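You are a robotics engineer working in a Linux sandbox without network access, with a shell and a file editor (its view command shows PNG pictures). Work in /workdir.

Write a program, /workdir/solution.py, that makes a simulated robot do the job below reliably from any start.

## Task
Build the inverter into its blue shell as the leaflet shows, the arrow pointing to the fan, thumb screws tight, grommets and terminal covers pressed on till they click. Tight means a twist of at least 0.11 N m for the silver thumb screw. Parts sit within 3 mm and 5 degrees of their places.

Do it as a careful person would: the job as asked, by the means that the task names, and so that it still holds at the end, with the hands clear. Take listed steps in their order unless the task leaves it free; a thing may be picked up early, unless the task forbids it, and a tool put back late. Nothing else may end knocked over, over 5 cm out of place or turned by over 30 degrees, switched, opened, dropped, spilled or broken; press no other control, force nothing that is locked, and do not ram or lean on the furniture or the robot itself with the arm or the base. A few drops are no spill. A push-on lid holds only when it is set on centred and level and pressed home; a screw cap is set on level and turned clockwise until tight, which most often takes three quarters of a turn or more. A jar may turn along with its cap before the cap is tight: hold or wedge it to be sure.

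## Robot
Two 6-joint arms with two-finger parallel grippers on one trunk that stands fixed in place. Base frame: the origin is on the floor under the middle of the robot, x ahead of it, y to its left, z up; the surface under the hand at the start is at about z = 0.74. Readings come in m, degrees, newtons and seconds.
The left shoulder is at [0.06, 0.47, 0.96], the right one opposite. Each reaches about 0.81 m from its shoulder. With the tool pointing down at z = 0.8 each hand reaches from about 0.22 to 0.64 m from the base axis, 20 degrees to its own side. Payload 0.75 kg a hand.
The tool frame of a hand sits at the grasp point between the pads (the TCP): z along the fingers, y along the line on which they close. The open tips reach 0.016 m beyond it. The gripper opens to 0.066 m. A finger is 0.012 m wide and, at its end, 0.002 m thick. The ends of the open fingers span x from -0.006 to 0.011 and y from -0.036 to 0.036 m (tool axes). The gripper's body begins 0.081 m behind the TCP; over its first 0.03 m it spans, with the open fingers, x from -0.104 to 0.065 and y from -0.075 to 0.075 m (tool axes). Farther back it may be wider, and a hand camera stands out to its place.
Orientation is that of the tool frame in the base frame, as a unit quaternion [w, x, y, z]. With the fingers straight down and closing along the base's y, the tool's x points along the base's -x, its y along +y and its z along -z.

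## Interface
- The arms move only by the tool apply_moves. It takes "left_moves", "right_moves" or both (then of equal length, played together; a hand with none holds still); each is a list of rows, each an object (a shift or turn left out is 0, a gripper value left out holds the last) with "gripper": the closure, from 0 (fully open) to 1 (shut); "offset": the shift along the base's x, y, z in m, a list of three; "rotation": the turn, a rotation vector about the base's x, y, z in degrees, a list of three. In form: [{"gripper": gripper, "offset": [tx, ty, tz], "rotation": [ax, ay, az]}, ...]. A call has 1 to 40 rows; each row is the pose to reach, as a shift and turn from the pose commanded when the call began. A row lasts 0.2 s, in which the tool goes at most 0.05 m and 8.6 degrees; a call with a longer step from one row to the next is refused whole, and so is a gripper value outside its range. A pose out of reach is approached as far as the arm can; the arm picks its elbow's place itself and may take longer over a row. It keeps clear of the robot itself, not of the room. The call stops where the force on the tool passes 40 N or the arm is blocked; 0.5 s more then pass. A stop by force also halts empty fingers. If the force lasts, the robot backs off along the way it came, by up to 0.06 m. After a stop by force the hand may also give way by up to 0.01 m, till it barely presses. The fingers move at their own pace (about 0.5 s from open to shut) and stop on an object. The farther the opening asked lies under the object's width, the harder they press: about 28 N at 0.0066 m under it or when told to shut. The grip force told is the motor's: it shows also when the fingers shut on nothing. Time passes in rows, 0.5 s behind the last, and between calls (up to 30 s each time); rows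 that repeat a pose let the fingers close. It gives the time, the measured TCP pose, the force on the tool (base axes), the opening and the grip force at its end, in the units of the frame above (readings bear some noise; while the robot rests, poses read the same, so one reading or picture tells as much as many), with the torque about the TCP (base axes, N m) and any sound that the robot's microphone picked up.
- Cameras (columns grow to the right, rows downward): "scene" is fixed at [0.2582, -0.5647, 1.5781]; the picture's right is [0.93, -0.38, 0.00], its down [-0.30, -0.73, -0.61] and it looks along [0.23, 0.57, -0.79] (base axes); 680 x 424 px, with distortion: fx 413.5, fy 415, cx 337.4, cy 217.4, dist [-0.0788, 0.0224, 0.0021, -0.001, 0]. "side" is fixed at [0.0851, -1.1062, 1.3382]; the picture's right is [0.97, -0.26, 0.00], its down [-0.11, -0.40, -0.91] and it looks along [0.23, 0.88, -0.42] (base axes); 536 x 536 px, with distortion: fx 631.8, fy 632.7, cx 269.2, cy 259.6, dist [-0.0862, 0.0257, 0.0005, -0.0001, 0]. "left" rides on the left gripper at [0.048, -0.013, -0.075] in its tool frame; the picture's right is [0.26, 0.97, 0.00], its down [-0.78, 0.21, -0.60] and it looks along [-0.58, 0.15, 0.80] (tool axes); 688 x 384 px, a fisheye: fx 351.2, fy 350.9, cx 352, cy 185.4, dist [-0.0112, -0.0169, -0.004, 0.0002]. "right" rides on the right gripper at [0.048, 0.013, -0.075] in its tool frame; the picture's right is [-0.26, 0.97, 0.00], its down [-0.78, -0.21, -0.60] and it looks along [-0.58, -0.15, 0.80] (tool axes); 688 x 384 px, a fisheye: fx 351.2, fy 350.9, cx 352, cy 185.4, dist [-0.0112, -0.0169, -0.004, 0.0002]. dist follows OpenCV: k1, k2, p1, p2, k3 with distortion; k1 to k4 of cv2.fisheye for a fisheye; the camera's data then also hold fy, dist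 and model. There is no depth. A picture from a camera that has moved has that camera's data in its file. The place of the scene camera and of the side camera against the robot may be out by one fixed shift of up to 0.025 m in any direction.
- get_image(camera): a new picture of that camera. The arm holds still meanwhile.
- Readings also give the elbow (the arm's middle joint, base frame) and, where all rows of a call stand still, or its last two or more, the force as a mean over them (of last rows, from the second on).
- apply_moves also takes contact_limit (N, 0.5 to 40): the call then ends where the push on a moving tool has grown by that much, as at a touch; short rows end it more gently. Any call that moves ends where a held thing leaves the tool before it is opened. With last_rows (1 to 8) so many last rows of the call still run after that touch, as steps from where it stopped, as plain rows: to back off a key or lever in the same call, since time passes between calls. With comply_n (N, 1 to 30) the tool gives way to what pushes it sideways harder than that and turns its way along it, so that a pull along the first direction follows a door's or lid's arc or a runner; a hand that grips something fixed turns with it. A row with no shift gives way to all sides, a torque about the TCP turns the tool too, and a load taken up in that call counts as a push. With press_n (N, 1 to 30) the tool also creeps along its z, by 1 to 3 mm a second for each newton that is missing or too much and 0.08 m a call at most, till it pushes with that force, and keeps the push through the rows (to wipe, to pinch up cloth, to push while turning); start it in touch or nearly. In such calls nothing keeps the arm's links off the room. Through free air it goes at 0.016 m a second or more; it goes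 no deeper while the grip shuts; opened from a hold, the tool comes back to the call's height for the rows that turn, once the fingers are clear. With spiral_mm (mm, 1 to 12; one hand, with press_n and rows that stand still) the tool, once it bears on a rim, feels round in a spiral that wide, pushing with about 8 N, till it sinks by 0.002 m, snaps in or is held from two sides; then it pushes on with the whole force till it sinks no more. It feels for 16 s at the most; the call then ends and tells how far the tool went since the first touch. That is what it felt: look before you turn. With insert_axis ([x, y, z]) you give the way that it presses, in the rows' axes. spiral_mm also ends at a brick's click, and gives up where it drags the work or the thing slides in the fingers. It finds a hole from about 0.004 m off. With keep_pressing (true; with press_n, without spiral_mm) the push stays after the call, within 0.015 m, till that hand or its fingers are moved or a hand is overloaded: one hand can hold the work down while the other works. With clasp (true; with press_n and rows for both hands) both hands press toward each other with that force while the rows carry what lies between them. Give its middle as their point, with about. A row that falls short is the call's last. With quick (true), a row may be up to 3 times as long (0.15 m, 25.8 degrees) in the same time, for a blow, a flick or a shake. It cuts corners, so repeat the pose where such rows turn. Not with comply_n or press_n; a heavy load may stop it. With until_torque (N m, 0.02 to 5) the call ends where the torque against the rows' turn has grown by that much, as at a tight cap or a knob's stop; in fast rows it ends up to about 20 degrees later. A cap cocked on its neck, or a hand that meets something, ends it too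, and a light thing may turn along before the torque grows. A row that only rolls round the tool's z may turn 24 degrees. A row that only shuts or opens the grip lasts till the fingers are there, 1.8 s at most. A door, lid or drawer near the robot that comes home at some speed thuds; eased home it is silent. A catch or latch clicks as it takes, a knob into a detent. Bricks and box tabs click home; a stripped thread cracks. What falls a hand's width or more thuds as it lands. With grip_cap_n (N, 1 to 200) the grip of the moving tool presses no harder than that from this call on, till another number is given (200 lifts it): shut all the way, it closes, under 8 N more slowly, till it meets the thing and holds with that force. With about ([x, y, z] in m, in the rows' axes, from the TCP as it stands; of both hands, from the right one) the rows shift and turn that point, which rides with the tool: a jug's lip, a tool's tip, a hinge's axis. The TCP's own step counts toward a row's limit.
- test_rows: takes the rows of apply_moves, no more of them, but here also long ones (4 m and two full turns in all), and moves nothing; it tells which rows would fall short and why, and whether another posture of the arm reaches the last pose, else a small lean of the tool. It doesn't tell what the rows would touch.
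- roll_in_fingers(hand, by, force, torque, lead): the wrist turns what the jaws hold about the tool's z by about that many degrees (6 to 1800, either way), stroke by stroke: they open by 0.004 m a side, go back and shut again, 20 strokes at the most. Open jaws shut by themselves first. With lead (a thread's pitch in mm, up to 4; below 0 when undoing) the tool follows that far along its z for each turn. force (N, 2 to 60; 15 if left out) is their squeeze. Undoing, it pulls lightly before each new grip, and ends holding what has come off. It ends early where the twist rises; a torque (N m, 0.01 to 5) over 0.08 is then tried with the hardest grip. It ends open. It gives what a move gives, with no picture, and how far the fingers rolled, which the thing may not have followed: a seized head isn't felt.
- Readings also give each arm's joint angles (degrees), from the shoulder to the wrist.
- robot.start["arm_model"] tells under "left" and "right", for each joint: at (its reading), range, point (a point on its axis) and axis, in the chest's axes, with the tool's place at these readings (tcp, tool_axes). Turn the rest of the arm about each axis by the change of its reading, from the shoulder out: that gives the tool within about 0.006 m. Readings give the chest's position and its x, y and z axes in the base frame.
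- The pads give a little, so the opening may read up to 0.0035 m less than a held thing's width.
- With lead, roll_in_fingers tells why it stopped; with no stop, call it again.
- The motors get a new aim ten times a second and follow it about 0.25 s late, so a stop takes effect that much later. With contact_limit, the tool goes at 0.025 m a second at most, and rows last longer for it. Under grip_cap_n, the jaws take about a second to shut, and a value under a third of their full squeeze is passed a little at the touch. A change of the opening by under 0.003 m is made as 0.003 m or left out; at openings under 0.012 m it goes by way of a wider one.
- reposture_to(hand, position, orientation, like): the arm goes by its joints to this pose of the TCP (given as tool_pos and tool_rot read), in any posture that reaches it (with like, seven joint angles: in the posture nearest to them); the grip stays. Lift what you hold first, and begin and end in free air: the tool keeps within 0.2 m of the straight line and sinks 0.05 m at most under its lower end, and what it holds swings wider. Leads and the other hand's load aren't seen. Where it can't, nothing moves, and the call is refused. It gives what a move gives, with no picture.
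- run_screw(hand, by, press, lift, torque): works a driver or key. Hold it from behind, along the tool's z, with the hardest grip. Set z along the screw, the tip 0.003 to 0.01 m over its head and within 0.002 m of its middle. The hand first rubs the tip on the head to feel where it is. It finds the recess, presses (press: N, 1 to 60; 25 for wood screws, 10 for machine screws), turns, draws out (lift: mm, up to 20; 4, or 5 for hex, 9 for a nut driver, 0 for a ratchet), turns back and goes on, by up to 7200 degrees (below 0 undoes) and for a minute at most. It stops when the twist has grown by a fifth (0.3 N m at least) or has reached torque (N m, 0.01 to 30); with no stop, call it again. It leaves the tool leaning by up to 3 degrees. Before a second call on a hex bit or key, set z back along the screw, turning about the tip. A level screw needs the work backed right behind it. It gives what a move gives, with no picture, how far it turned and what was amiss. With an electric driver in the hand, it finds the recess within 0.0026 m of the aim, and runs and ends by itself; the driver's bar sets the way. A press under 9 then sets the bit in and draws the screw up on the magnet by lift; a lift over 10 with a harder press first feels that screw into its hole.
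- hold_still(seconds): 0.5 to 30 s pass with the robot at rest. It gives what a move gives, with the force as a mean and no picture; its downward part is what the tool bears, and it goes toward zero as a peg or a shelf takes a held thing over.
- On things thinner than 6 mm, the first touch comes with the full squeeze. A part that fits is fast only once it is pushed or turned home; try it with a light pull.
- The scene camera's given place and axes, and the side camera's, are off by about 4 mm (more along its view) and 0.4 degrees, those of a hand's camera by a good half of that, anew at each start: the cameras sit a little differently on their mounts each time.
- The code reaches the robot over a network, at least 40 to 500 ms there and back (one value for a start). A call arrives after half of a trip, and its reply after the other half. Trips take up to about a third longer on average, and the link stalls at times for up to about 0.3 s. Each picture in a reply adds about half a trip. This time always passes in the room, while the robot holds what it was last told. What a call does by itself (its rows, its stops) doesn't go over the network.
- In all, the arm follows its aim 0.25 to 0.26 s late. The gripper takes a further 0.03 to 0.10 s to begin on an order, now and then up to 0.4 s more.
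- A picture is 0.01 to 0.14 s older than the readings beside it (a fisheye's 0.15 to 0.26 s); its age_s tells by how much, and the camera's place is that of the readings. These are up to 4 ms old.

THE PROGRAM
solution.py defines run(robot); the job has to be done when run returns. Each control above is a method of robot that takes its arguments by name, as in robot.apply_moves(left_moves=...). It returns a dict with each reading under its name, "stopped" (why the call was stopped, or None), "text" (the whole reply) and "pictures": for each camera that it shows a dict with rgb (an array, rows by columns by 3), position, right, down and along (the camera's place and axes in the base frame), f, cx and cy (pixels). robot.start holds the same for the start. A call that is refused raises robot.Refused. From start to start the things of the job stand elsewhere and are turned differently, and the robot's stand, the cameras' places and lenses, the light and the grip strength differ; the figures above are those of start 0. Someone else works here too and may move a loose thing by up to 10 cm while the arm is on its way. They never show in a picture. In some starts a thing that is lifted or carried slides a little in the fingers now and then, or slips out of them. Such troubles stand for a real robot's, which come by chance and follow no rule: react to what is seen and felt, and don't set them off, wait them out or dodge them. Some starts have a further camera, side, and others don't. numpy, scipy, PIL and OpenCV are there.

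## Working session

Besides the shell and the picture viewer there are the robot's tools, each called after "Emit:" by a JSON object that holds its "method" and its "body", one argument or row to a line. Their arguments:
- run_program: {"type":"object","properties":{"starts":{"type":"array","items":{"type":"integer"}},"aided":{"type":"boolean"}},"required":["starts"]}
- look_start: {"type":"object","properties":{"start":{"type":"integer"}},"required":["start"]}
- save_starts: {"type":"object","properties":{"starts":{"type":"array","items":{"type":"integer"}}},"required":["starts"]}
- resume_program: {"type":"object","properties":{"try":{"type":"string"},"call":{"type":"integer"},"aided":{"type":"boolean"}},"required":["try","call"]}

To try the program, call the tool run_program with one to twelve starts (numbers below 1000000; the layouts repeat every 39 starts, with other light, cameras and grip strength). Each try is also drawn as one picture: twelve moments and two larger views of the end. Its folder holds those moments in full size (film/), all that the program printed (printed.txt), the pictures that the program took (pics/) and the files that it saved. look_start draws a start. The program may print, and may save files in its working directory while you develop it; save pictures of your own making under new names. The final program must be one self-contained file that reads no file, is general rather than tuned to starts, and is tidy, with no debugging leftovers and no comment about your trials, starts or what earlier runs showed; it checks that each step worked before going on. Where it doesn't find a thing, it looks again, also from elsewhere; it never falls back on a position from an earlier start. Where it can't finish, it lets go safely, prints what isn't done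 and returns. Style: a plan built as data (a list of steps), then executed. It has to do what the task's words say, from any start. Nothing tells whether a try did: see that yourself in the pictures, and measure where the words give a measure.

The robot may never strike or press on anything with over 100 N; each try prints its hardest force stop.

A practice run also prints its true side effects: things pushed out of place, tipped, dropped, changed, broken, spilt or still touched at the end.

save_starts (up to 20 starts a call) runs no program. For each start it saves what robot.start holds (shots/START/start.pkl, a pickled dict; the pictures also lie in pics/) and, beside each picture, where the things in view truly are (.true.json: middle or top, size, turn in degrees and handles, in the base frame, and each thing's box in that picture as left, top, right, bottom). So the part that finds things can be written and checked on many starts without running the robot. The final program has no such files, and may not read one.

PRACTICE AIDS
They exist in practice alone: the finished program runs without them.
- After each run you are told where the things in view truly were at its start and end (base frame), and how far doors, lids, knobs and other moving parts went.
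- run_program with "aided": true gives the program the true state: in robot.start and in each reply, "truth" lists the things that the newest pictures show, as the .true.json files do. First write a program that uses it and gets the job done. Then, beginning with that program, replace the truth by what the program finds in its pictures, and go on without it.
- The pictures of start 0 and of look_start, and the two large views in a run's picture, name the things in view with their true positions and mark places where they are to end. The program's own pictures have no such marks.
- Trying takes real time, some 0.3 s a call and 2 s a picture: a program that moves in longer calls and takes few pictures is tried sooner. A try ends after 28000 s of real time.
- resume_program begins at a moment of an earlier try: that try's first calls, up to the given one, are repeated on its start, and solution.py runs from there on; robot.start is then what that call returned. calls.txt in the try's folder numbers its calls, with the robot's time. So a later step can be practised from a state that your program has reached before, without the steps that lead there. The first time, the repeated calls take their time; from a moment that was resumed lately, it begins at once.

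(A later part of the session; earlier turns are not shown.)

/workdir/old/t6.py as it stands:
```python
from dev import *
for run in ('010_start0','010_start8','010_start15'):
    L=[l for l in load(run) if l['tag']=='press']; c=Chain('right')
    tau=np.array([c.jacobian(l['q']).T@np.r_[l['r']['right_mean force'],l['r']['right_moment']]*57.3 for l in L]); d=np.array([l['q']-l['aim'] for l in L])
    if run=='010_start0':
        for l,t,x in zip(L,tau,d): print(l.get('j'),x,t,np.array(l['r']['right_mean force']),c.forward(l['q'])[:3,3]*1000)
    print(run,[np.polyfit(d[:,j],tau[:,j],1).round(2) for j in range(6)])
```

```bash
cd /workdir; cat t6.py; cat /tmp/dry/v/a.txt | cut -c1-420
```

```text
from dev import *
exec(open('exp/aid.py').read().split('KINDS=')[0])
S=[int(a) for a in sys.argv[1:]] or [0,1,4,7,10,14,16,17,19,29,30,37]
def place(cell,kind,m,mm=10,deg=5):
    t=cell.add(kind.name,kind.shape); t.T=m.T; t.put(None,m.T,t.level_doubt([mm,mm,m.rest.rise],[m.rest.lean,m.rest.lean,deg if m.rest.turns>1 else .1])); return t
def again(cell,V,things):
    for v in V:
        v.arm.read(v.reply); v.q=v.arm.q
        for t in things:
            if norm((apply(t.pose,t.shape.middle)-v.T[:3,3])[:2])<.25: measure(v,t,t.shape,cell.screening(t,v.T[:3,3]))
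    for v in V: v.T=v.arm.chain.forward(v.q+v.arm.joints.offset)@v.arm.camera.T
for s in S:
    t0=time.time(); cell,V,tr=replay(s); out=[]
    def show(key,ms,n=1):
        c=[true_pose(t) for t in tr if key in t['name']]
        def err(m):
            if not c: return f'{m.T[0,3]:.2f},{m.T[1,3]:.2f}/{heading(m.T[:3,0]):.0f}'
            T=min(c,key=lambda T:norm((T-m.T)[:3,3])); ax=2 if key in('screw','grommet','cover') else 0
            return f'{norm((T-m.T)[:2,3])*1e3:.0f}/{angle_between(T[:3,ax],m.T[:3,ax]):.0f}'
        out.append(key[:2]+' '+','.join(f'{m.score:.2f}:{err(m)}' for m in ms[:n])+f'({ms[n].score:.2f})'*(len(ms)>n) if len(ms)>n else key[:2]+' '+','.join(f'{m.score:.2f}:{err(m)}' for m in ms))
    B=find_bounds(V); sc=lambda: cell.scenery()[:-1]+B
    for kind,key in ((LOWER,'lower'),(UPPER,'upper'),(LINER,'liner')):
        ms=search(V,kind,(.42,0),(.24,.62),sc()); show(key,ms); place(cell,kind,ms[0])
    again(cell,V,cell.things); t1=time.time(); B=find_bounds(V); 0 and out.append(str([B[0][0].solids[0].corners[:,0].max().round(3),B[0][0].solids[1].corners[:,1].max().round(3),B[0][0].solids[2].corners[:,1].min().round(3)]+[(T[:2,3].round(2),round(heading(T[:3,0]))) for _,T in B[1:]]).replace('np.float64','').replace('array',''))
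    for kind,key in ((BOARD,'board'),(FAN,'fan'),(OUTLET,'outlet'),(PAD,'pad')):
        ms=search(V,kind,(.47,0),(.28,.55),sc()); show(key,ms); place(cell,kind,ms[0])
    for kind,key in ((RACK,'rack'),(STAND,'stand')):
        c=cell.things[4 if kind is RACK else 2].pose[:3,3]
        ms=search(V,kind,c,.08,sc()); show(key,ms); ms and place(cell,kind,ms[0])
    ms=search(V,STRIP,(.42,0),(.24,.62),sc()); show('strip',ms); place(cell,STRIP,ms[0])
    again(cell,V,cell.things[3:])
    for kind,key,n in ((RED_COVER,'red',1),(BLACK_COVER,'cover',1),(GROMMET,'grommet',4),(SCREW,'screw',4)):
        hid=[(t.shape,t.pose) for t in cell.things if t.name!='strip' or kind is SCREW]+B
        ms=search(V,kind,(.48,0),(.31,.52),hid,n); show(key,ms,n)
        for m in ms[:n]: place(cell,kind,m)
    print(s,' '.join(out),f'{t1-t0:.0f}s {time.time()-t1:.0f}s',flush=True)
    pickle.dump(dict(T=[v.T for v in V],things=[(t.name,t.pose) for t in cell.things],B=[(([o.corners*1e3 for o in sh.solids]),T) for sh,T in B]),open(f'v/cal{s}.pkl','wb'))
0 N=3338 32s worst=1.1 groL groL [sheL>0.45,0.06/90 0.1,0.4] groL [groR>0.35,-0.02 0.0,0.0] groL linL cirL theL fanR [covR>0.28,-0.12 0.0,0.0] <dragL 0.44,-0.04/120 0.4,0.4> outR20 uppR [scrR>strip 0.6,0.8] scrR [scrR>strip 0.4,1.4] scrR [scrR>strip 1.7,0.8] scrR [scrR>0.61,-0.40 0.0,0.0] [scrR>strip 0.6,1.1] scrL redR35:0.4,1.1 blaR45
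4 N=3099 34s worst=0.6 groL groL [groL>0.35,-0.07 0.3,0.3] [groL>0.32,0.30 0.1,0.1] groL [sheL>0.51,0.14/0 0.1,0.1] [groR>0.32,-0.05 0.0,0.0] groL linL cirL theL fanR40 [scrR>0.36,-0.08 0.0,0.0] [scrR>strip 0.6,0.6] [scrR>strip 0.4,1.5] [covR>0.35,-0.15 0.0,0.0] <dragL 0.47,0.04/-105 0.1,0.1> outR10 uppR30 scrR scrL [scrL>0.54,0.27 0.1,0.1] [scrL>strip 0.6,0.6] scrL [scrR*>0.40,-0.15 0.5,0.5] [scrR>0.40,-0.12 0.0,0.0
5 N=3112 37s worst=0.8 groL groL [sheL>0.48,0.06/15 0.1,0.1] groR groL linL cirL [padL>0.30,0.25 0.6,0.8] theL fanR10 [scrR>0.61,-0.36 0.0,0.0] [covL>0.28,0.20 0.2,0.1] <dragL 0.44,-0.04/105 0.2,0.5> outR20 uppR [scrR>strip 0.6,1.1] scrR [scrR>strip 0.7,1.1] scrR [scrR>0.61,-0.36 0.1,0.1] [scrR>strip 0.6,1.1] scrL [scrL*>0.40,0.16 0.2,0.2] [scrL>0.36,0.13 0.0,0.0] [scrR>strip 0.6,1.1] scrL redR45 blaR45
1 N=3315 40s worst=1.0 groL groL [sheL>0.39,0.02/120 0.0,0.0] groR groL linL cirL [padL>0.42,0.20 0.8,0.8] theL fanR outR20 uppR15 [scrR>0.54,-0.36 0.0,0.0] [scrR>strip 0.6,0.9] scrL [scrR>0.54,-0.36 0.0,0.0] [scrR>strip 0.6,0.9] scrL [scrL>0.30,-0.12 0.1,0.1] [scrR>strip 0.9,0.9] scrR [scrL>0.23,-0.08 0.0,0.0] [scrR>strip 0.9,0.9] scrR redR35 blaR45
6 N=3147 37s worst=2.4 [scrL>strip 0.8,0.6] groL groL [groL>0.32,0.33 0.1,0.1] groL [groL>0.38,-0.02 0.3,0.3] [sheL>0.48,0.08/-30 0.0,0.0] groL linL cirL theL fanR30 <dragL 0.45,0.10/-135 0.1,0.1> outR10 uppR30 scrL [scrR>0.54,-0.33 0.0,0.0] [scrR>strip 0.6,0.7] scrL [scrL>0.33,-0.08 0.1,0.1] [scrR>strip 0.6,0.7] scrL [scrL*>0.30,-0.05 0.0,0.0] [scrR>0.54,-0.33 0.0,0.0] [scrR>strip 0.6,0.7] scrL redL35 blaL55:2.4,0.6
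2 N=4111 45s worst=0.7 groL [sheL>0.51,-0.02/105 0.3,0.3] groR [sheL>0.54,0.06/165 0.3,0.3] groL [sheL>0.52,0.08/-135 0.1,0.1] groL linL [scrR>strip 0.4,0.9] [scrR>strip 0.4,0.9] [sheL>0.48,0.10/90 0.1,0.1] cirL theL [scrL>0.36,-0.01 0.0,0.0] [scrR>strip 0.7,0.6] [covR>0.30,-0.17 0.0,0.0] <dragL 0.43,-0.04/105 0.2,0.3> fanR10 outR20 uppR scrL scrL scrR [scrL>0.36,0.13 0.0,0.0] [scrR>strip 0.6,1.1] scrR redR45 blaR45
3 N=3112 37s worst=0.7 groL groR [sheL>0.42,0.04/90 0.1,0.0] groL [groR>0.28,-0.05 0.0,0.0] groL linL cirL theL fanR [covR>0.28,-0.17 0.0,0.0] <dragL 0.44,-0.04/105 0.2,0.5> outR20 uppR [scrR>strip 0.9,1.1] scrR [scrR>0.61,-0.40 0.0,0.0] [scrR>strip 0.6,1.1] scrR [scrR>0.61,-0.40 0.1,0.1] [scrR>strip 0.6,1.1] scrL [scrL>0.36,0.13 0.1,0.1] [scrR>strip 0.6,1.1] scrL redR45 blaR45
7 N=4196 47s worst=0.9 groR groL [sheR>0.38,-0.06/90 0.0,0.0] [groL>0.40,0.40 0.1,0.1] groL [groR>0.52,-0.15 0.3,0.3] groR linL15 cirL30 [padL>0.50,0.10 0.5,0.6] theL15 fanR10 outR20 uppR [scrR>0.58,-0.40 0.0,0.0] [scrR>strip 0.6,0.9] scrR [scrL>0.33,0.20 0.1,0.1] [scrR>strip 1.0,0.9] scrR [scrL>0.30,0.20 0.0,0.0] [scrR>strip 0.7,0.9] scrR [scrR*>0.26,-0.22 0.0,0.0] [scrR>0.58,-0.40 0.0,0.0] [scrR>strip 0.6,0.9] [scr
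8 N=3112 41s worst=1.1 [scrR>0.61,-0.40 2.0,0.1] groR groL [sheL>0.44,0.06/90 0.0,0.2] groL groL linL cirL theL fanR <dragL 0.45,0.00/120 0.2,0.2> outR20 <dragL 0.43,0.00/105 0.2,0.2> uppR15 [scrR>strip 0.6,0.8] scrR [scrR>0.61,-0.40 0.0,0.0] [scrR>strip 0.6,0.8] scrR [scrR>0.61,-0.40 0.0,0.0] [scrR>strip 0.6,1.1] scrL [scrL>0.26,-0.05 0.0,0.0] [scrR>strip 0.9,1.1] scrL redR35:0.4,1.1 blaR45
12 N=4524 59s worst=1.1 [scrL>0.33,0.16 0.0,0.0] [scrL>0.23,0.13 0.1,0.1] groR groR [groL>0.40,0.40 0.3,0.3] groL [sheR>0.39,-0.02/105 0.1,0.1] [groR>0.52,-0.15 0.3,0.3] groR linL cirL30 [padL>0.28,0.25 0.6,0.8] theL15 fanR20 outR20 uppR [scrR>strip 1.0,0.9] scrR [scrR>0.58,-0.40 0.2,0.1] [scrR>strip 0.6,0.9] scrR [scrL>0.33,-0.15 0.4,0.4] [scrR>strip 0.8,1.4] scrL [scrL>0.30,-0.05 0.0,0.0] [scrR>0.58,-0.40 0.0,0.0] 
9 N=4900 46s worst=1.1 [scrR>0.61,-0.40 0.0,0.0] groR groL [groR>0.57,-0.32 0.1,0.1] groR [sheR>0.39,-0.02/105 0.1,0.1] [groR>0.52,-0.15 0.1,0.1] groR linL cirL30 theL15 fanR20 outR20 uppR [scrR>strip 0.6,0.9] scrR [scrR>strip 0.9,0.9] scrR [scrR>strip 2.3,1.4] scrL [scrR*>0.26,-0.22 0.0,0.0] [scrR>strip 1.3,1.4] scrL redR35:0.4,1.1 blaR45
13 N=3258 34s worst=0.7 groL [sheL>0.57,0.12/45 0.1,0.1] groL [groL>0.32,-0.02 0.0,0.0] [sheL>0.50,0.12/-90 0.1,0.1] groL groL linL [sheL>0.52,0.10/-30 0.1,0.1] cirL theL fanR40 [scrR>0.58,-0.36 0.0,0.0] [scrR>0.44,-0.08 0.0,0.0] <dragL 0.47,0.06/-90 0.1,0.1> outR10 uppR30 [scrR>strip 0.6,0.6] scrR [scrR>0.36,-0.15 0.0,0.0] [scrL>strip 0.6,0.6] scrL [scrR>0.36,-0.15 0.0,0.0] [scrL>strip 0.6,0.6] scrL <dragL 0.52,0.16
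10 N=2797 27s worst=0.9 groL [groR>0.38,-0.17 0.1,0.1] [sheL>0.56,0.00/180 0.3,0.3] groR [sheL>0.55,0.08/120 0.3,0.4] [sheL>0.52,0.02/90 0.1,0.1] groR [scrR>strip 0.4,0.9] [sheR>0.56,-0.02/30 0.3,0.6] groR [sheR>0.52,0.02/90 0.6,0.3] linL15 [sheL>0.55,0.10/60 0.1,0.1] [sheL>0.55,0.08/0 0.1,0.1] cirL15 [padL>0.50,0.40 0.6,0.6] theL15 fanR30 [covR>0.38,-0.15 0.0,0.0] <dragL 0.51,-0.06/-90 0.5,0.8> outR10 uppR15 scrR [s
14 N=3133 39s worst=0.8 groR groL [scrL>strip 0.4,1.0] [sheR>0.41,-0.04/90 0.0,0.1] groR groL linL15 cirL30 [padL>0.62,0.40 2.9,1.1] theL15 fanR10 outR30 uppR scrR [scrR>strip 0.7,0.7] scrR [scrR>strip 1.0,0.7] [scrR>strip 0.0,0.0] scrL [scrL*>0.30,0.16 0.6,0.6] [scrL>0.36,0.13 0.0,0.0] [scrR>strip 0.6,0.7] [scrR>strip 0.0,0.0] scrL redR45 blaR45
11 N=3112 33s worst=0.6 groL groL [sheL>0.43,0.06/90 0.1,0.1] groL [sheL>0.44,0.02/-60 0.1,0.2] groR linL15 cirL theL fanR30 outR10 uppR30 [scrR>strip 1.7,1.3] scrR [scrR>0.58,-0.40 0.0,0.0] [scrR>strip 0.6,1.1] scrL [scrR>0.61,-0.40 0.0,0.0] [scrR>strip 0.6,1.1] scrL [scrL*>0.30,0.20 0.0,0.0] [scrL*>0.30,0.20 0.0,0.0] [scrL*>0.30,0.20 0.0,0.0] [scrL*>0.30,0.20 0.0,0.0] [scrL*>0.30,0.20 0.0,0.0] TROUBLE there is no w
   0.295,0.195 ax-90 [0.  0.7][ 0. inf] | 0.523,-0.049 ax0 [inf inf][inf inf] held [0.   3.64]
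15 N=3182 35s worst=0.7 groL groL [scrR>0.61,-0.40 0.0,0.0] [sheR>0.41,0.00/105 0.2,0.2] groL [groR>0.30,-0.05 0.0,0.0] groL linL cirL15 [padL>0.30,0.25 0.6,0.8] theL15 fanR20 outR30 uppR15 [scrR>strip 0.6,0.7] scrR [scrR>strip 0.9,0.7] scrR [scrR>0.58,-0.40 0.0,0.0] [scrR>strip 0.6,0.9] scrL [scrR>0.58,-0.40 0.0,0.0] [scrR>strip 0.6,0.9] scrL redR45 blaR45
16 N=3182 47s worst=0.8 [covR>0.23,-0.20 0.0,0.0] groL [groR>0.57,-0.40 0.1,0.1] groR [groL>0.40,0.40 0.1,0.1] groL [groR>0.57,-0.40 0.3,0.3] groR linL15 [sheR>0.39,-0.02/105 0.1,0.1] cirL30 [padL>0.57,0.38 0.8,1.1] theL15 fanR20 outR20 uppR [scrR>0.58,-0.40 0.0,0.0] [scrR>strip 0.6,0.9] scrR [scrR>0.58,-0.40 0.0,0.0] [scrR>strip 0.6,0.9] scrR [scrL>0.30,-0.05 0.0,0.0] [scrR>0.58,-0.40 0.0,0.0] [scrR>strip 0.6,1.4] s
17 N=2797 11s worst=0.2 groL [scrR>0.61,-0.40 0.0,0.0] [sheL>0.54,0.00/90 0.3,0.3] groR [sheL>0.58,0.10/165 0.3,0.3] [groR>0.38,0.18 0.4,0.7] groL TROUBLE there is no way to bring the grommet 
   0.434,-0.043 ax-60 [0.3 0. ][inf inf] | 0.663,0.141 ax0 [0.4 inf][inf inf] held [inf inf]
20 N=3182 41s worst=1.5 [scrR>0.58,-0.36 0.5,0.4] [scrL>strip 0.4,1.2] groR groR groL [groL>0.42,0.40 0.1,0.1] groL linL15 cirL15 theL15 <dragR 0.42,-0.08/-45 0.1,0.1> fanR outR10 uppR scrR [scrR>strip 0.6,0.6] scrR [scrL>0.36,0.13 0.0,0.0] [scrR>strip 0.6,0.6] scrR [scrL*>0.33,0.13 0.0,0.0] [scrL>0.26,0.16 0.0,0.0] [scrR>strip 0.6,0.6] scrR redR45 blaR45:0.9,1.5
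18 N=3182 39s worst=1.0 groR groL [groR>0.30,-0.10 0.0,0.0] [sheL>0.39,0.00/120 0.6,0.1] groR groR linL cirL15 theL15 fanR10 outR20 uppR [scrR>strip 0.4,1.3] scrR [scrR>strip 0.4,1.3] scrR [scrR>0.58,-0.40 0.0,0.0] [scrR>strip 0.6,0.9] scrL [scrR>0.58,-0.40 0.0,0.0] [scrR>strip 0.6,0.9] scrL redR35 blaR45
21 N=3192 46s worst=0.7 [scrL*>0.33,-0.01 0.2,0.2] groL groL [groL>0.32,0.33 0.1,0.1] groL [groL>0.32,0.33 0.1,0.1] groL linL [sheL>0.45,0.08/-15 0.0,0.0] cirL theL fanR20 [scrR>strip 0.4,1.0] <dragL 0.42,0.08/-105 0.1,0.1> outR10 uppR30 scrR [scrL>0.54,0.27 0.0,0.0] [scrL>strip 0.6,0.9] scrL [scrL>0.58,0.30 0.1,0.1] [scrL>strip 0.6,0.9] scrL [scrL*>0.26,-0.12 0.2,0.2] [scrR>0.54,-0.33 0.0,0.0] [scrR>strip 0.6,1.3] s
19 N=3192 35s worst=1.0 groL groL [groL>0.52,0.25 0.1,0.1] groL [groL>0.52,0.25 0.1,0.1] groL linL cirL15 [padL>0.62,0.40 0.8,0.8] theL fanR10 <dragL 0.44,0.10/-135 0.1,0.1> outR10 [sheR>0.60,-0.30 0.0,0.0] uppR30 [scrL>strip 0.6,0.9] scrL [scrR>0.54,-0.33 0.0,0.0] [scrR>strip 0.6,0.8] scrL [scrL>0.61,0.41 0.0,0.0] [scrL>strip 0.6,0.9] scrL [scrL>0.61,0.41 0.0,0.0] [scrL>strip 0.6,0.9] scrL redL45 [covR>0.25,-0.12 0.
22 N=3112 35s worst=1.0 groL groL [sheL>0.42,0.06/90 0.0,0.0] groL groR linL cirL theL15 fanR [scrR>0.51,-0.40 0.0,0.0] [covR>0.28,0.18 0.4,0.5] <dragL 0.44,-0.04/105 0.2,0.5> outR20 uppR [scrR>strip 0.6,1.1] scrR [scrR>strip 0.7,1.1] scrR [scrR>0.51,-0.40 0.0,0.0] [scrR>strip 0.6,1.1] scrL [scrR>0.51,-0.40 0.0,0.0] [scrR>strip 0.6,1.1] scrL redR35:0.4,1.0 blaR45
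```

```bash
cd /workdir; cat exp/e1.py; echo -----; cat exp/e6.py; echo ------; cat exp/e8.py; echo -----; head -c 3500 runs/011_start9/log.txt
```

```text
def run(robot):
    cell,P=setup(robot); shell=P['lower'][0]; L,R=cell.arms
    holes=[shift(a*.07,b*.061,.0085+.0043) for a,b in CORNERS]
    G=pinches((0,0,0),Y,15,3,(0,15,-15,30,-30),spare=10)[:5]
    for n in range(4):
        ways=[(best_way(cell,g,G,spins(g.pose,18),[T for h in holes for T in spins(shell.pose@h,12)]),g) for g in P['grommet']]
        ways=[w for w in ways if w[0]]
        if not ways: break
        way,g=min(ways,key=lambda w:w[0].cost); a=way.arm; P['grommet'].remove(g)
        seat=inv(shell.pose)@way.place.pose; holes=[h for h in holes if norm((h-seat)[:3,3])>.01]
        note('grommet',n,a.side,round(way.cost,2),way.pick.q.round(),way.place.q.round())
        spin=pick(cell,g,way); state(a,'picked'); say('  inhand',twist(way.grasp.T@g.T@spin)*SIX)
        off=[(0,0),(0,0),(1.5,0),(0,-2)][n]
        def goal(h): return shell.pose@shift(off[0]*MM,off[1]*MM,h)@seat@inv(g.T@spin)
        tip=apply(g.T,(0,0,-.0127))
        def where(): return (apply(inv(shell.pose)@a.tool.pose,tip)-seat[:3,3])*1e3+[0,0,12.7]
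        cell.travel(a,a.joints_for(goal(.035),way.place.q)); cell.observe(a); say('  at',where())
        a.glide(goal(.011)); say('  at',where()); cell.observe(a); say('  at',where()); say('  settled',settle(a,goal(.0105),tip,.5),where()); cell.observe(a); say('  at',where())
        if n==0:
            for h in (.008,.006,.004,.002,0):
                a.glide(goal(h),pace=.001,free=False); state(a,f'h={h} {where()}')
            cell.observe(a); base=a.aim
            for F in (5,10,15,20,25,30):
                a.play([base+a.yielding(-F*Z,tip)]*2); state(a,f'F={F} {where()}')
            cell.observe(a); a.play([base]*2)
        else:
            a.read(robot.apply_moves(**{a.side+'_moves':[{}]*3},press_n=20,spiral_mm=3,insert_axis=[0,0,-1])); a.lose_aim(); state(a,f'spiral {where()}'); cell.observe(a); say('  at',where())
        let_go(cell,a,way.grasp.opening,.04*Z,shell); cell.observe(a); say('  result',twist(inv(seat)@g.T@spin)*SIX)
-----
def run(robot):
    watch(robot)
    cell,P=setup(robot); shell=P['lower'][0]; up=P['upper'][0]; L,R=cell.arms; st=P['strip'][0]
    up.attach(shell)
    G=pinches((0,0,0),Y,14.8,3,(45,-45,55,-55,35,-35),spare=12)[:6]
    slots=[shift(x*MM,0,.014+(.0075 if r<3 else .0045)) for x,r in STRIP_HOLES]
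    holes=[shift(a*.101,b*.0375,.031+.0075) for a,b in CORNERS]
    top=[Grasp(turn(X,180)@shift(z=.0025-.016),14.8,28,0)]
    for n in range(2):
        ways=[(best_way(cell,g,G,[g.pose@turn(Z,k*180) for k in (0,1)],[T for h in slots for T in spins(st.pose@shift(z=.005)@h,24)]),g) for g in P['screw']]
        say([w[0] and round(w[0].cost,2) for w in ways]); ways=[w for w in ways if w[0]]
        if not ways: break
        way,th=min(ways,key=lambda w:w[0].cost); a=way.arm; P['screw'].remove(th)
        tr=lambda: true_near('screw',th.pose[:3,3])
        seat=shift(z=-.005)@inv(st.pose)@way.place.pose
        note('screw',n,a.side,round(way.cost,2),way.pick.q.round(),way.place.q.round(),seat[:3,3]*1e3)
        spin=pick(cell,th,way); state(a,'picked'); say('  inhand',twist(way.grasp.T@th.T@spin)*SIX,tr())
        entry=.014+.0175-seat[2,3]
        goal,where,S=bring(cell,th,way,spin,seat,st,shift(z=-.0175),.03,entry,(.35,.35,1.2,2,2,5)); say(tr(),true_near('strip',st.pose[:3,3]))
        a.advance(S(),.0025+.003); state(a,f'advanced {where()}'); cell.observe(a); say('  seen',where(),tr())
        a.glide(goal(.004),pace=.002,free=False); state(a,f'down {where()}'); cell.observe(a); say('  seen',where(),tr())
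        a.grip(19); cell.observe(a)
        let_go(cell,a,way.grasp.opening,-.03*a.tool.pose[:3,2]+.01*Z,st,doubt(1,5)); th.put(st,seat,doubt([.7,.7,.3],[2,2,.1])); cell.observe(a); say('  result',twist(inv(seat)@th.T)*SIX,tr())
        w=best_way(cell,th,top,spins(th.pose,24),[T for h in holes for T in spins(up.pose@shift(z=.008)@h,12)])
        if not w: say('no top grasp'); continue
        a=w.arm; seat=shift(z=-.008)@inv(up.pose)@w.place.pose; holes=[h for h in holes if norm((h-seat)[:3,3])>.01]
        note('top',a.side,w.pick.q.round(),w.place.q.round())
        spin=pick(cell,th,w); state(a,'picked'); say('  inhand',twist(w.grasp.T@th.T@spin)*SIX,tr())
        q=w.place.q.copy(); d=a.chain.sense*(-140*a.chain.sense-q[5]); 
        seat=seat@turn(Z,-d); q[5]=-140*a.chain.sense; w=w._replace(place=w.place._replace(q=q))
        goal,where,S=bring(cell,th,w,spin,seat,up,shift(z=-.0175),.03,.010,(.35,.35,1.2,1,1,9)); say(tr(),true_near('upper',up.pose[:3,3]),true_near('lower',up.pose[:3,3]),a.q)
        a.advance(S(),.0025+.002); state(a,f'advanced {where()}'); cell.observe(a); say('  seen',where(),tr())
        base=a.aim; tip=S()[:3,3]
        a.play([base+a.yielding(-5*Z,tip)]*3); state(a,f'pressed {where()}'); cell.observe(a); say('   ',tr())
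        e6=np.eye(6)[5]*a.chain.sense
        def stroke(total,parts,look=False):
            for k in range(parts):
                a.play([a.aim+e6*total/parts]*2)
                if look: cell.observe(a)
                say(f'   roll q={a.q[5]:.1f} lag={(a.aim-a.q)[5]*a.chain.sense:.2f} Mz={a.reply[a.side+"_moment"][2]} F={a.force} gap={a.gap:.1f} tip={apply(inv(up.pose@seat)@a.tool.pose,[0,0,.016])*1e3}',tr() if look else '')
                if abs((a.aim-a.q)[5])>1.9: return True
        stroke(280,7,n==0)
        a.play([a.lead(a.q,0)]*2); a.grip(24); th.attach(up); a.load=None; cell.observe(a); say('   released',tr())
        a.play([a.aim-e6*280]*2)
        T=a.tool.pose; a.glide(shift(z=(up.pose@seat)[2,3]-.003-apply(T,[0,0,.016])[2])@T,pace=.003,free=False)
        for k in range(11):
            a.grip(0); done=stroke(280,7)
            a.grip(24); cell.observe(a); say('   ',k,tr(),true_near('upper',up.pose[:3,3]))
            if done: break
            a.play([a.aim-e6*280]*2)
        a.glide(shift(z=.04)@a.tool.pose,free=False); cell.observe(a); say('  end',tr())
------
def run(robot):
    watch(robot)
    cell,P=setup(robot); shell=P['lower'][0]; up=P['upper'][0]; fan=P['fan'][0]; L,R=cell.arms
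    for t in (up,fan,P['outlet'][0]): t.attach(shell)
    black=P['cover'][0]
    c=black.pose[:3,3]; cell.travel(R,R.joints_for(pointing(R,c+[-.06,0,.09],25,0),EASY)); v=cell.observe(R)
    n,lab,st,cen=cv2.connectedComponentsWithStats(v.mask('red')); pts=[v.on_level(cen[k],.75)[0] for k in range(1,n) if st[k,4]>60]
    p=min(pts,key=lambda p:norm(p-c)); say('red',pts); red=cell.add('red',cover('red')); red.rest_at(flat(p[0],p[1],0,.7495),4,.1); cell.observe(R)
    G=pinches((0,0,1),Y,18.8,3,(45,-45,55,-55,35,-35),spare=12)[:6]
    H=[g for x in (-45,45,0) for g in pinches((x,0,42),Y,41.6,8,(0,15,-15,30,-30),spare=14,cost=abs(x+45)/60)]
    for th,x in ((black,-.0271),(red,.0271)):
        seats=spins(shift(x,-.0165,.042)@turn(X,90),24); back=(fan.pose@seats[0])[:3,2]
        tr=lambda: (true_near('cover',th.pose[:3,3]),true_near('fan',th.pose[:3,3]))
        way=best_way(cell,th,G,spins(th.pose,24),[fan.pose@s@shift(z=.005) for s in seats],back=back)
        if not way: say('NO WAY'); continue
        a=way.arm; b=L if a is R else R; seat=inv(fan.pose)@way.place.pose@shift(z=-.005)
        note(th.name,a.side,round(way.cost,2),way.pick.q.round(),way.place.q.round(),way.grasp.T[:3,2])
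        spin=pick(cell,th,way); state(a,'picked'); say('  inhand',twist(way.grasp.T@th.T@spin)*SIX,tr())
        goal,where,S=bring(cell,th,way,spin,seat,fan,shift(z=-.0095),.025,.017,(.4,.4,1.2,1.5,1.5,5)); say(tr())
        a.advance(S(),.0025+.003); state(a,f'advanced {where()}'); cell.observe(a); say('  seen',where(),tr())
        for h in (.009,.004,0):
            a.glide(goal(h),pace=.002,free=False); state(a,f'h={h} {where()}'); cell.observe(a); say('  seen',where(),tr())
        hw=best_way(cell,up,H,[up.pose],[up.pose],arms=[b],scenery=[(DECK,np.eye(4))]); note('hold',hw.pick.q.round(),hw.grasp.T[:3,3])
        cell.travel(b,b.joints_for(up.pose@hw.grasp.T@shift(z=-.03),hw.pick.q),hw.grasp.opening); cell.observe(b); b.glide(up.pose@hw.grasp.T,pace=.005); b.grip(0); state(b,'holding')
        base,hb=a.lead(a.q,0),b.aim; tip=S()[:3,3]; into=-back
        for F in (5,10,15,20,25,30,35):
            b.play([hb+b.yielding(-F*into*.8-10*Z,PINCH)]*2)
            a.play([base+a.yielding(F*into,tip)]*3); state(a,f'F={F} {where()}'); state(b,'   b'); cell.observe(a); say('  seen',where(),tr())
            if 'heard' in a.reply['text']: break
        for k in (.5,0):
            a.play([a.lead(a.q,0)+a.yielding(k*F*into,tip)]*2); b.play([b.lead(b.q,0)+b.yielding(-k*F*into*.8,PINCH)]*2)
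        b.grip(hw.grasp.opening); b.glide(shift(z=.04)@b.tool.pose,free=False)
        let_go(cell,a,way.grasp.opening,-.04*a.tool.pose[:3,2],fan,doubt(1,2)); cell.observe(a); say('  result',twist(inv(seat)@th.T@spin)*SIX,tr())
-----
== calib
 o1 l board:0.69/8.5 liner:0.85/9.9 | 
 o2 l lower:0.71/7.0 strip:0.99/7.0 grommet:0.98/7.0 | leaflet:0.00(41)
 o3 l lower:0.62/3.4 board:0.68/3.7 liner:0.93/3.9 stand:0.94/2.4 fan:0.80/3.0 grommet:0.98/3.1 grommet:0.98/2.8 | leaflet:0.19(67)
 o4 r upper:1.00/21.0 | 
 o5 r lower:0.64/8.8 strip:0.99/8.2 upper:0.75/5.8 fan:0.66/9.3 grommet:0.97/8.3 | leaflet:0.20(105) screw:0.25(112)
 o6 r lower:0.67/1.2 strip:0.98/2.5 | leaflet:0.21(34) screw:0.15(126)
== grommet 0 right 1.38 [ 55.  36.  95.   4.  50. -57.] [40. 55. 58.  4. 68. 40.]
 o7 r lower:0.56/0.8 strip:0.89/1.0 grommet:0.65/1.5 grommet:0.99/0.7 | leaflet:0.33(15) screw:0.14(129) grommet:0.00(19)
 o8 r lower:0.40/1.2 strip:0.90/1.5 grommet:0.74/1.7 grommet:0.98/1.4 | screw:0.09(76) grommet:0.00(15)
 o9 r grommet:0.85/1.3 lower:0.56/0.6 strip:0.85/0.6 | leaflet:0.29(24) screw:0.22(111)
  picked t=49.7 tip=[307.24 -96.4  782.13] F=[-0.5 -1.  -5.6] gap=12.8 grip=33.4 q-aim=[-0.06  2.44  0.74 -0.11 -0.35 -0.14] bias=[ 0.02 -0.02  0.2   0.1  -0.25  0.09]
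  inhand [ 1.65 -0.04 -0.86  0.16 -0.14 -0.  ]
 o10 r grommet:0.96/0.4 lower:0.51/1.2 rack:0.97/2.2 fan:0.51/1.0 outlet:0.92/1.6 | leaflet:0.00(16) screw:0.38(50)
  at [ 4.13  0.9  34.41]
  at [-2.21  0.41 13.61]
 o11 r grommet:0.84/0.1 lower:0.53/0.3 rack:0.96/0.3 fan:0.43/0.3 outlet:0.83/0.4 | leaflet:0.00(16)
  at [-2.12  0.69 13.52]
  settled [ 0.46 -0.91  0.11] [-0.98 -0.6  10.67]
 o12 r grommet:0.82/0.1 lower:0.54/0.6 rack:0.94/0.5 fan:0.48/0.4 outlet:0.93/0.5 | leaflet:0.00(15)
  at [-0.74 -0.45 10.17]
  h=0.008 [-1.11  0.19  8.32] t=67.7 tip=[471.21 -99.29 759.1 ] F=[-1.8 -1.   3.3] gap=13.4 grip=32.9 q-aim=[ 0.19  0.63 -0.29 -0.14  0.57  0.28] bias=[-0.04  0.05  0.22  0.1   0.18  0.04]
  h=0.006 [-1.08  0.32  7.7 ] t=69.3 tip=[471.35 -99.32 758.49] F=[-1.3 -0.2  4.9] gap=13.4 grip=32.6 q-aim=[ 0.15  0.55 -0.41  0.12  0.8   0.17] bias=[-0.04  0.05  0.22  0.1   0.18  0.04]
  h=0.004 [-0.96  0.67  6.46] t=71.3 tip=[471.64 -99.44 757.24] F=[0.1 1.8 8.1] gap=13.4 grip=32.7 q-aim=[ 0.2   0.31 -0.09  0.3   0.51 -0.33] bias=[-0.04  0.05  0.22  0.1   0.18  0.04]
  h=0.002 [-1.23  0.53  5.44] t=73.3 tip=[471.5  -99.2  756.22] F=[-9.  -6.8  7. ] gap=13.4 grip=32.9 q-aim=[ 0.2   0.14  0.05  0.07  0.45 -0.33] bias=[-0.04  0.05  0.22  0.1   0.18  0.04]
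  h=0 [-1.06  0.68  4.76] t=75.6 tip=[471.63 -99.37 755.54] F=[-9.5 -7.5  9. ] gap=13.4 grip=33.2 q-aim=[ 0.2  -0.06  0.32 -0.01  0.45 -0.31] bias=[-0.04  0.05  0.22  0.1   0.18  0.04]
 o13 r grommet:0.66/0.0 lower:0.52/0.5 rack:0.91/0.7 fan:0.50/0.7 | leaflet:0.00(14)
  F=5 [-0.97  0.69  3.79] t=77.5 tip=[471.68 -99.44 754.57] F=[-1.2 -0.4 16. ] gap=13.4 grip=32.7 q-aim=[ 0.2  -0.65  0.14  0.02  0.13 -0.34] bias=[-0.04  0.05  0.22  0.1   0.18  0.04]
  F=10 [-0.91  0.61  3.35] t=78.8 tip=[471.62 -99.53 754.14] F=[ 4.9  5.6 19. ] gap=13.4 grip=33.2 q-aim=[ 0.14 -1.24 -0.14  0.2   0.05 -0.24] bias=[-0.04  0.05  0.22  0.1   0.18  0.04]
  F=15 [-0.66  0.45  1.67] t=80.0 tip=[471.45 -99.77 752.45] F=[ 4.   4.3 18.2] gap=13.4 grip=33.0 q-aim=[ 0.15 -1.79 -0.24  0.15 -0.29  0.01] bias=[-0.04  0.05  0.22  0.1   0.18  0.04]
   !! 81.2 heard: snap
  F=20 [-0.73  0.44 -0.22] t=81.2 tip=[471.42 -99.68 750.56] F=[ 2.2  3.3 21. ] gap=13.4 grip=32.3 q-aim=[ 0.18 -2.17 -0.65  0.09 -0.41  0.06] bias=[-0.04  0.05  0.22  0.1   0.18  0.04]
  F=25 [-0.63  0.44 -0.32] t=82.4 tip=[471.43 -99.78 750.47] F=[-0.2 -0.2 25.1] gap=13.4 grip=33.2 q-aim=[ 0.18 -2.77 -0.98  0.08 -0.42  0.06] bias=[-0.04  0.05  0.22 
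```

```bash
cd /workdir; ls runs; grep -v "^ o" runs/024*/log.txt | cut -c1-230 | sed -n '1,75p'
```

```text
003_start0
004_start0
005_start0
006_start0
006_start1
006_start2
007_start15
007_start22
007_start8
008_start15
008_start8
009_start16
009_start8
010_start0
010_start15
010_start8
011_start27
011_start9
012_start19
012_start21
012_start28
013_start19
014_start12
014_start27
014_start30
014_start9
015_start27
016_start27
017_start27
018_start27
019_start27
020_start27
021_start27
022_start27
023_start27
024_start27
025_start27
026_start27
027_start0
027_start1
027_start10
027_start14
027_start16
027_start17
027_start19
027_start29
027_start30
027_start37
027_start4
027_start7
== calib
== turn left [ 49.  51.  54.  -1.  76. 140.]
  settle n=7 left=0.72 [ 0.19  0.36 -0.21  0.51  0.2   1.18]
    ([0.425, 0.047, 0.806], 27.0, 0)
   0 0.15/0.02 0.24/0.05 0.49/0.03 0.34/0.04 0.15/0.03 0.11/0.02 0.62/0.01 13.4 [ 0.59 -0.54 -2.98] [ 0.23 -0.65  3.53] ([0.426, 0.046, 0.806], 103.0, 0) ([0.392, -0.056, 0.791], -88.0, 0)
   1 0.17/0.00 0.35/0.03 0.28/0.03 0.21/0.05 0.13/0.01 0.23/0.03 0.41/0.03 13.2 [ 0.47  0.24 -3.81] [ 0.21 -0.69  3.54] ([0.426, 0.046, 0.805], -172.0, 0) ([0.392, -0.056, 0.791], -88.0, 0)
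   2 0.34/0.04 0.18/0.02 0.46/0.04 0.50/0.05 0.61/0.07 0.50/0.04 0.56/0.04 13.4 [ 0.44 -0.42 -2.72] [ 0.21 -0.73  3.56] ([0.427, 0.046, 0.805], -88.0, 0) ([0.392, -0.056, 0.791], -89.0, 0)
   3 0.48/0.05 0.32/0.05 0.33/0.07 0.63/0.06 0.35/0.01 0.43/0.02 0.66/0.03 13.4 [ 1.05 -0.85 -1.02] [ 0.2  -0.74  3.59] ([0.428, 0.046, 0.804], -8.0, 0) ([0.392, -0.056, 0.791], -89.0, 0)
   4 0.33/0.04 0.48/0.05 0.51/0.02 0.39/0.00 0.16/0.01 0.36/0.03 0.41/0.02 13.2 [ 0.97  0.06 -0.79] [ 0.19 -0.76  3.62] ([0.428, 0.045, 0.804], 72.0, 0) ([0.393, -0.057, 0.791], -89.0, 0)
   5 0.45/0.04 0.23/0.01 0.58/0.06 0.69/0.06 0.36/0.02 0.72/0.04 0.65/0.03 13.2 [ 1.57 -0.84  0.24] [ 0.19 -0.79  3.65] ([0.428, 0.045, 0.803], 157.0, 0) ([0.393, -0.057, 0.791], -89.0, 0)
   !! 602.8 stopped in row 3 (left hand): the held thing left the tool; the commanded pose is now the measured one
   6 0.27/0.05 0.50/-0.03 0.62/0.08 0.69/0.06 0.55/0.04 0.85/0.18 -0.29/-0.02 0.0 [2.13 2.13 0.65] [ 0.19 -0.78  3.65] ([0.416, 0.045, 0.803], -64.0, 0) ([0.387, -0.059, 0.791], -86.0, 0)
   7 0.53/0.02 0.07/-0.01 -0.41/0.00 -0.40/0.03 -0.86/0.02 -0.43/0.01 -0.10/0.01 0.0 [1.91 2.46 4.35] [ 0.19 -0.78  3.65] ([0.441, 0.02, 0.803], -75.0, 0) ([0.394, -0.077, 0.791], -96.0, 0)
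   8 0.50/0.02 -0.06/0.01 -0.36/-0.02 -0.53/0.02 -0.47/0.01 -0.44/0.03 0.05/0.03 0.0 [2.52 3.37 6.66] [ 0.19 -0.78  3.64] ([0.442, 0.02, 0.803], -75.0, 0) ([0.394, -0.077, 0.791], -96.0, 0)
   9 0.18/0.00 0.05/0.01 -0.30/-0.01 -0.34/0.02 -0.50/0.02 -0.62/0.01 -0.26/0.00 0.0 [1.9  2.89 5.43] [ 0.19 -0.78  3.64] ([0.442, 0.02, 0.803], -75.0, 0) ([0.394, -0.077, 0.791], -96.0, 0)
   10 0.05/0.01 -0.01/0.02 -0.26/-0.01 -0.49/-0.01 -0.49/0.02 -0.57/0.01 -0.13/0.04 0.0 [2.54 3.67 5.77] [ 0.18 -0.78  3.64] ([0.442, 0.02, 0.803], -75.0, 0) ([0.394, -0.077, 0.791], -96.0, 0)
  end ([0.442, 0.02, 0.803], -75.0, 0)
```

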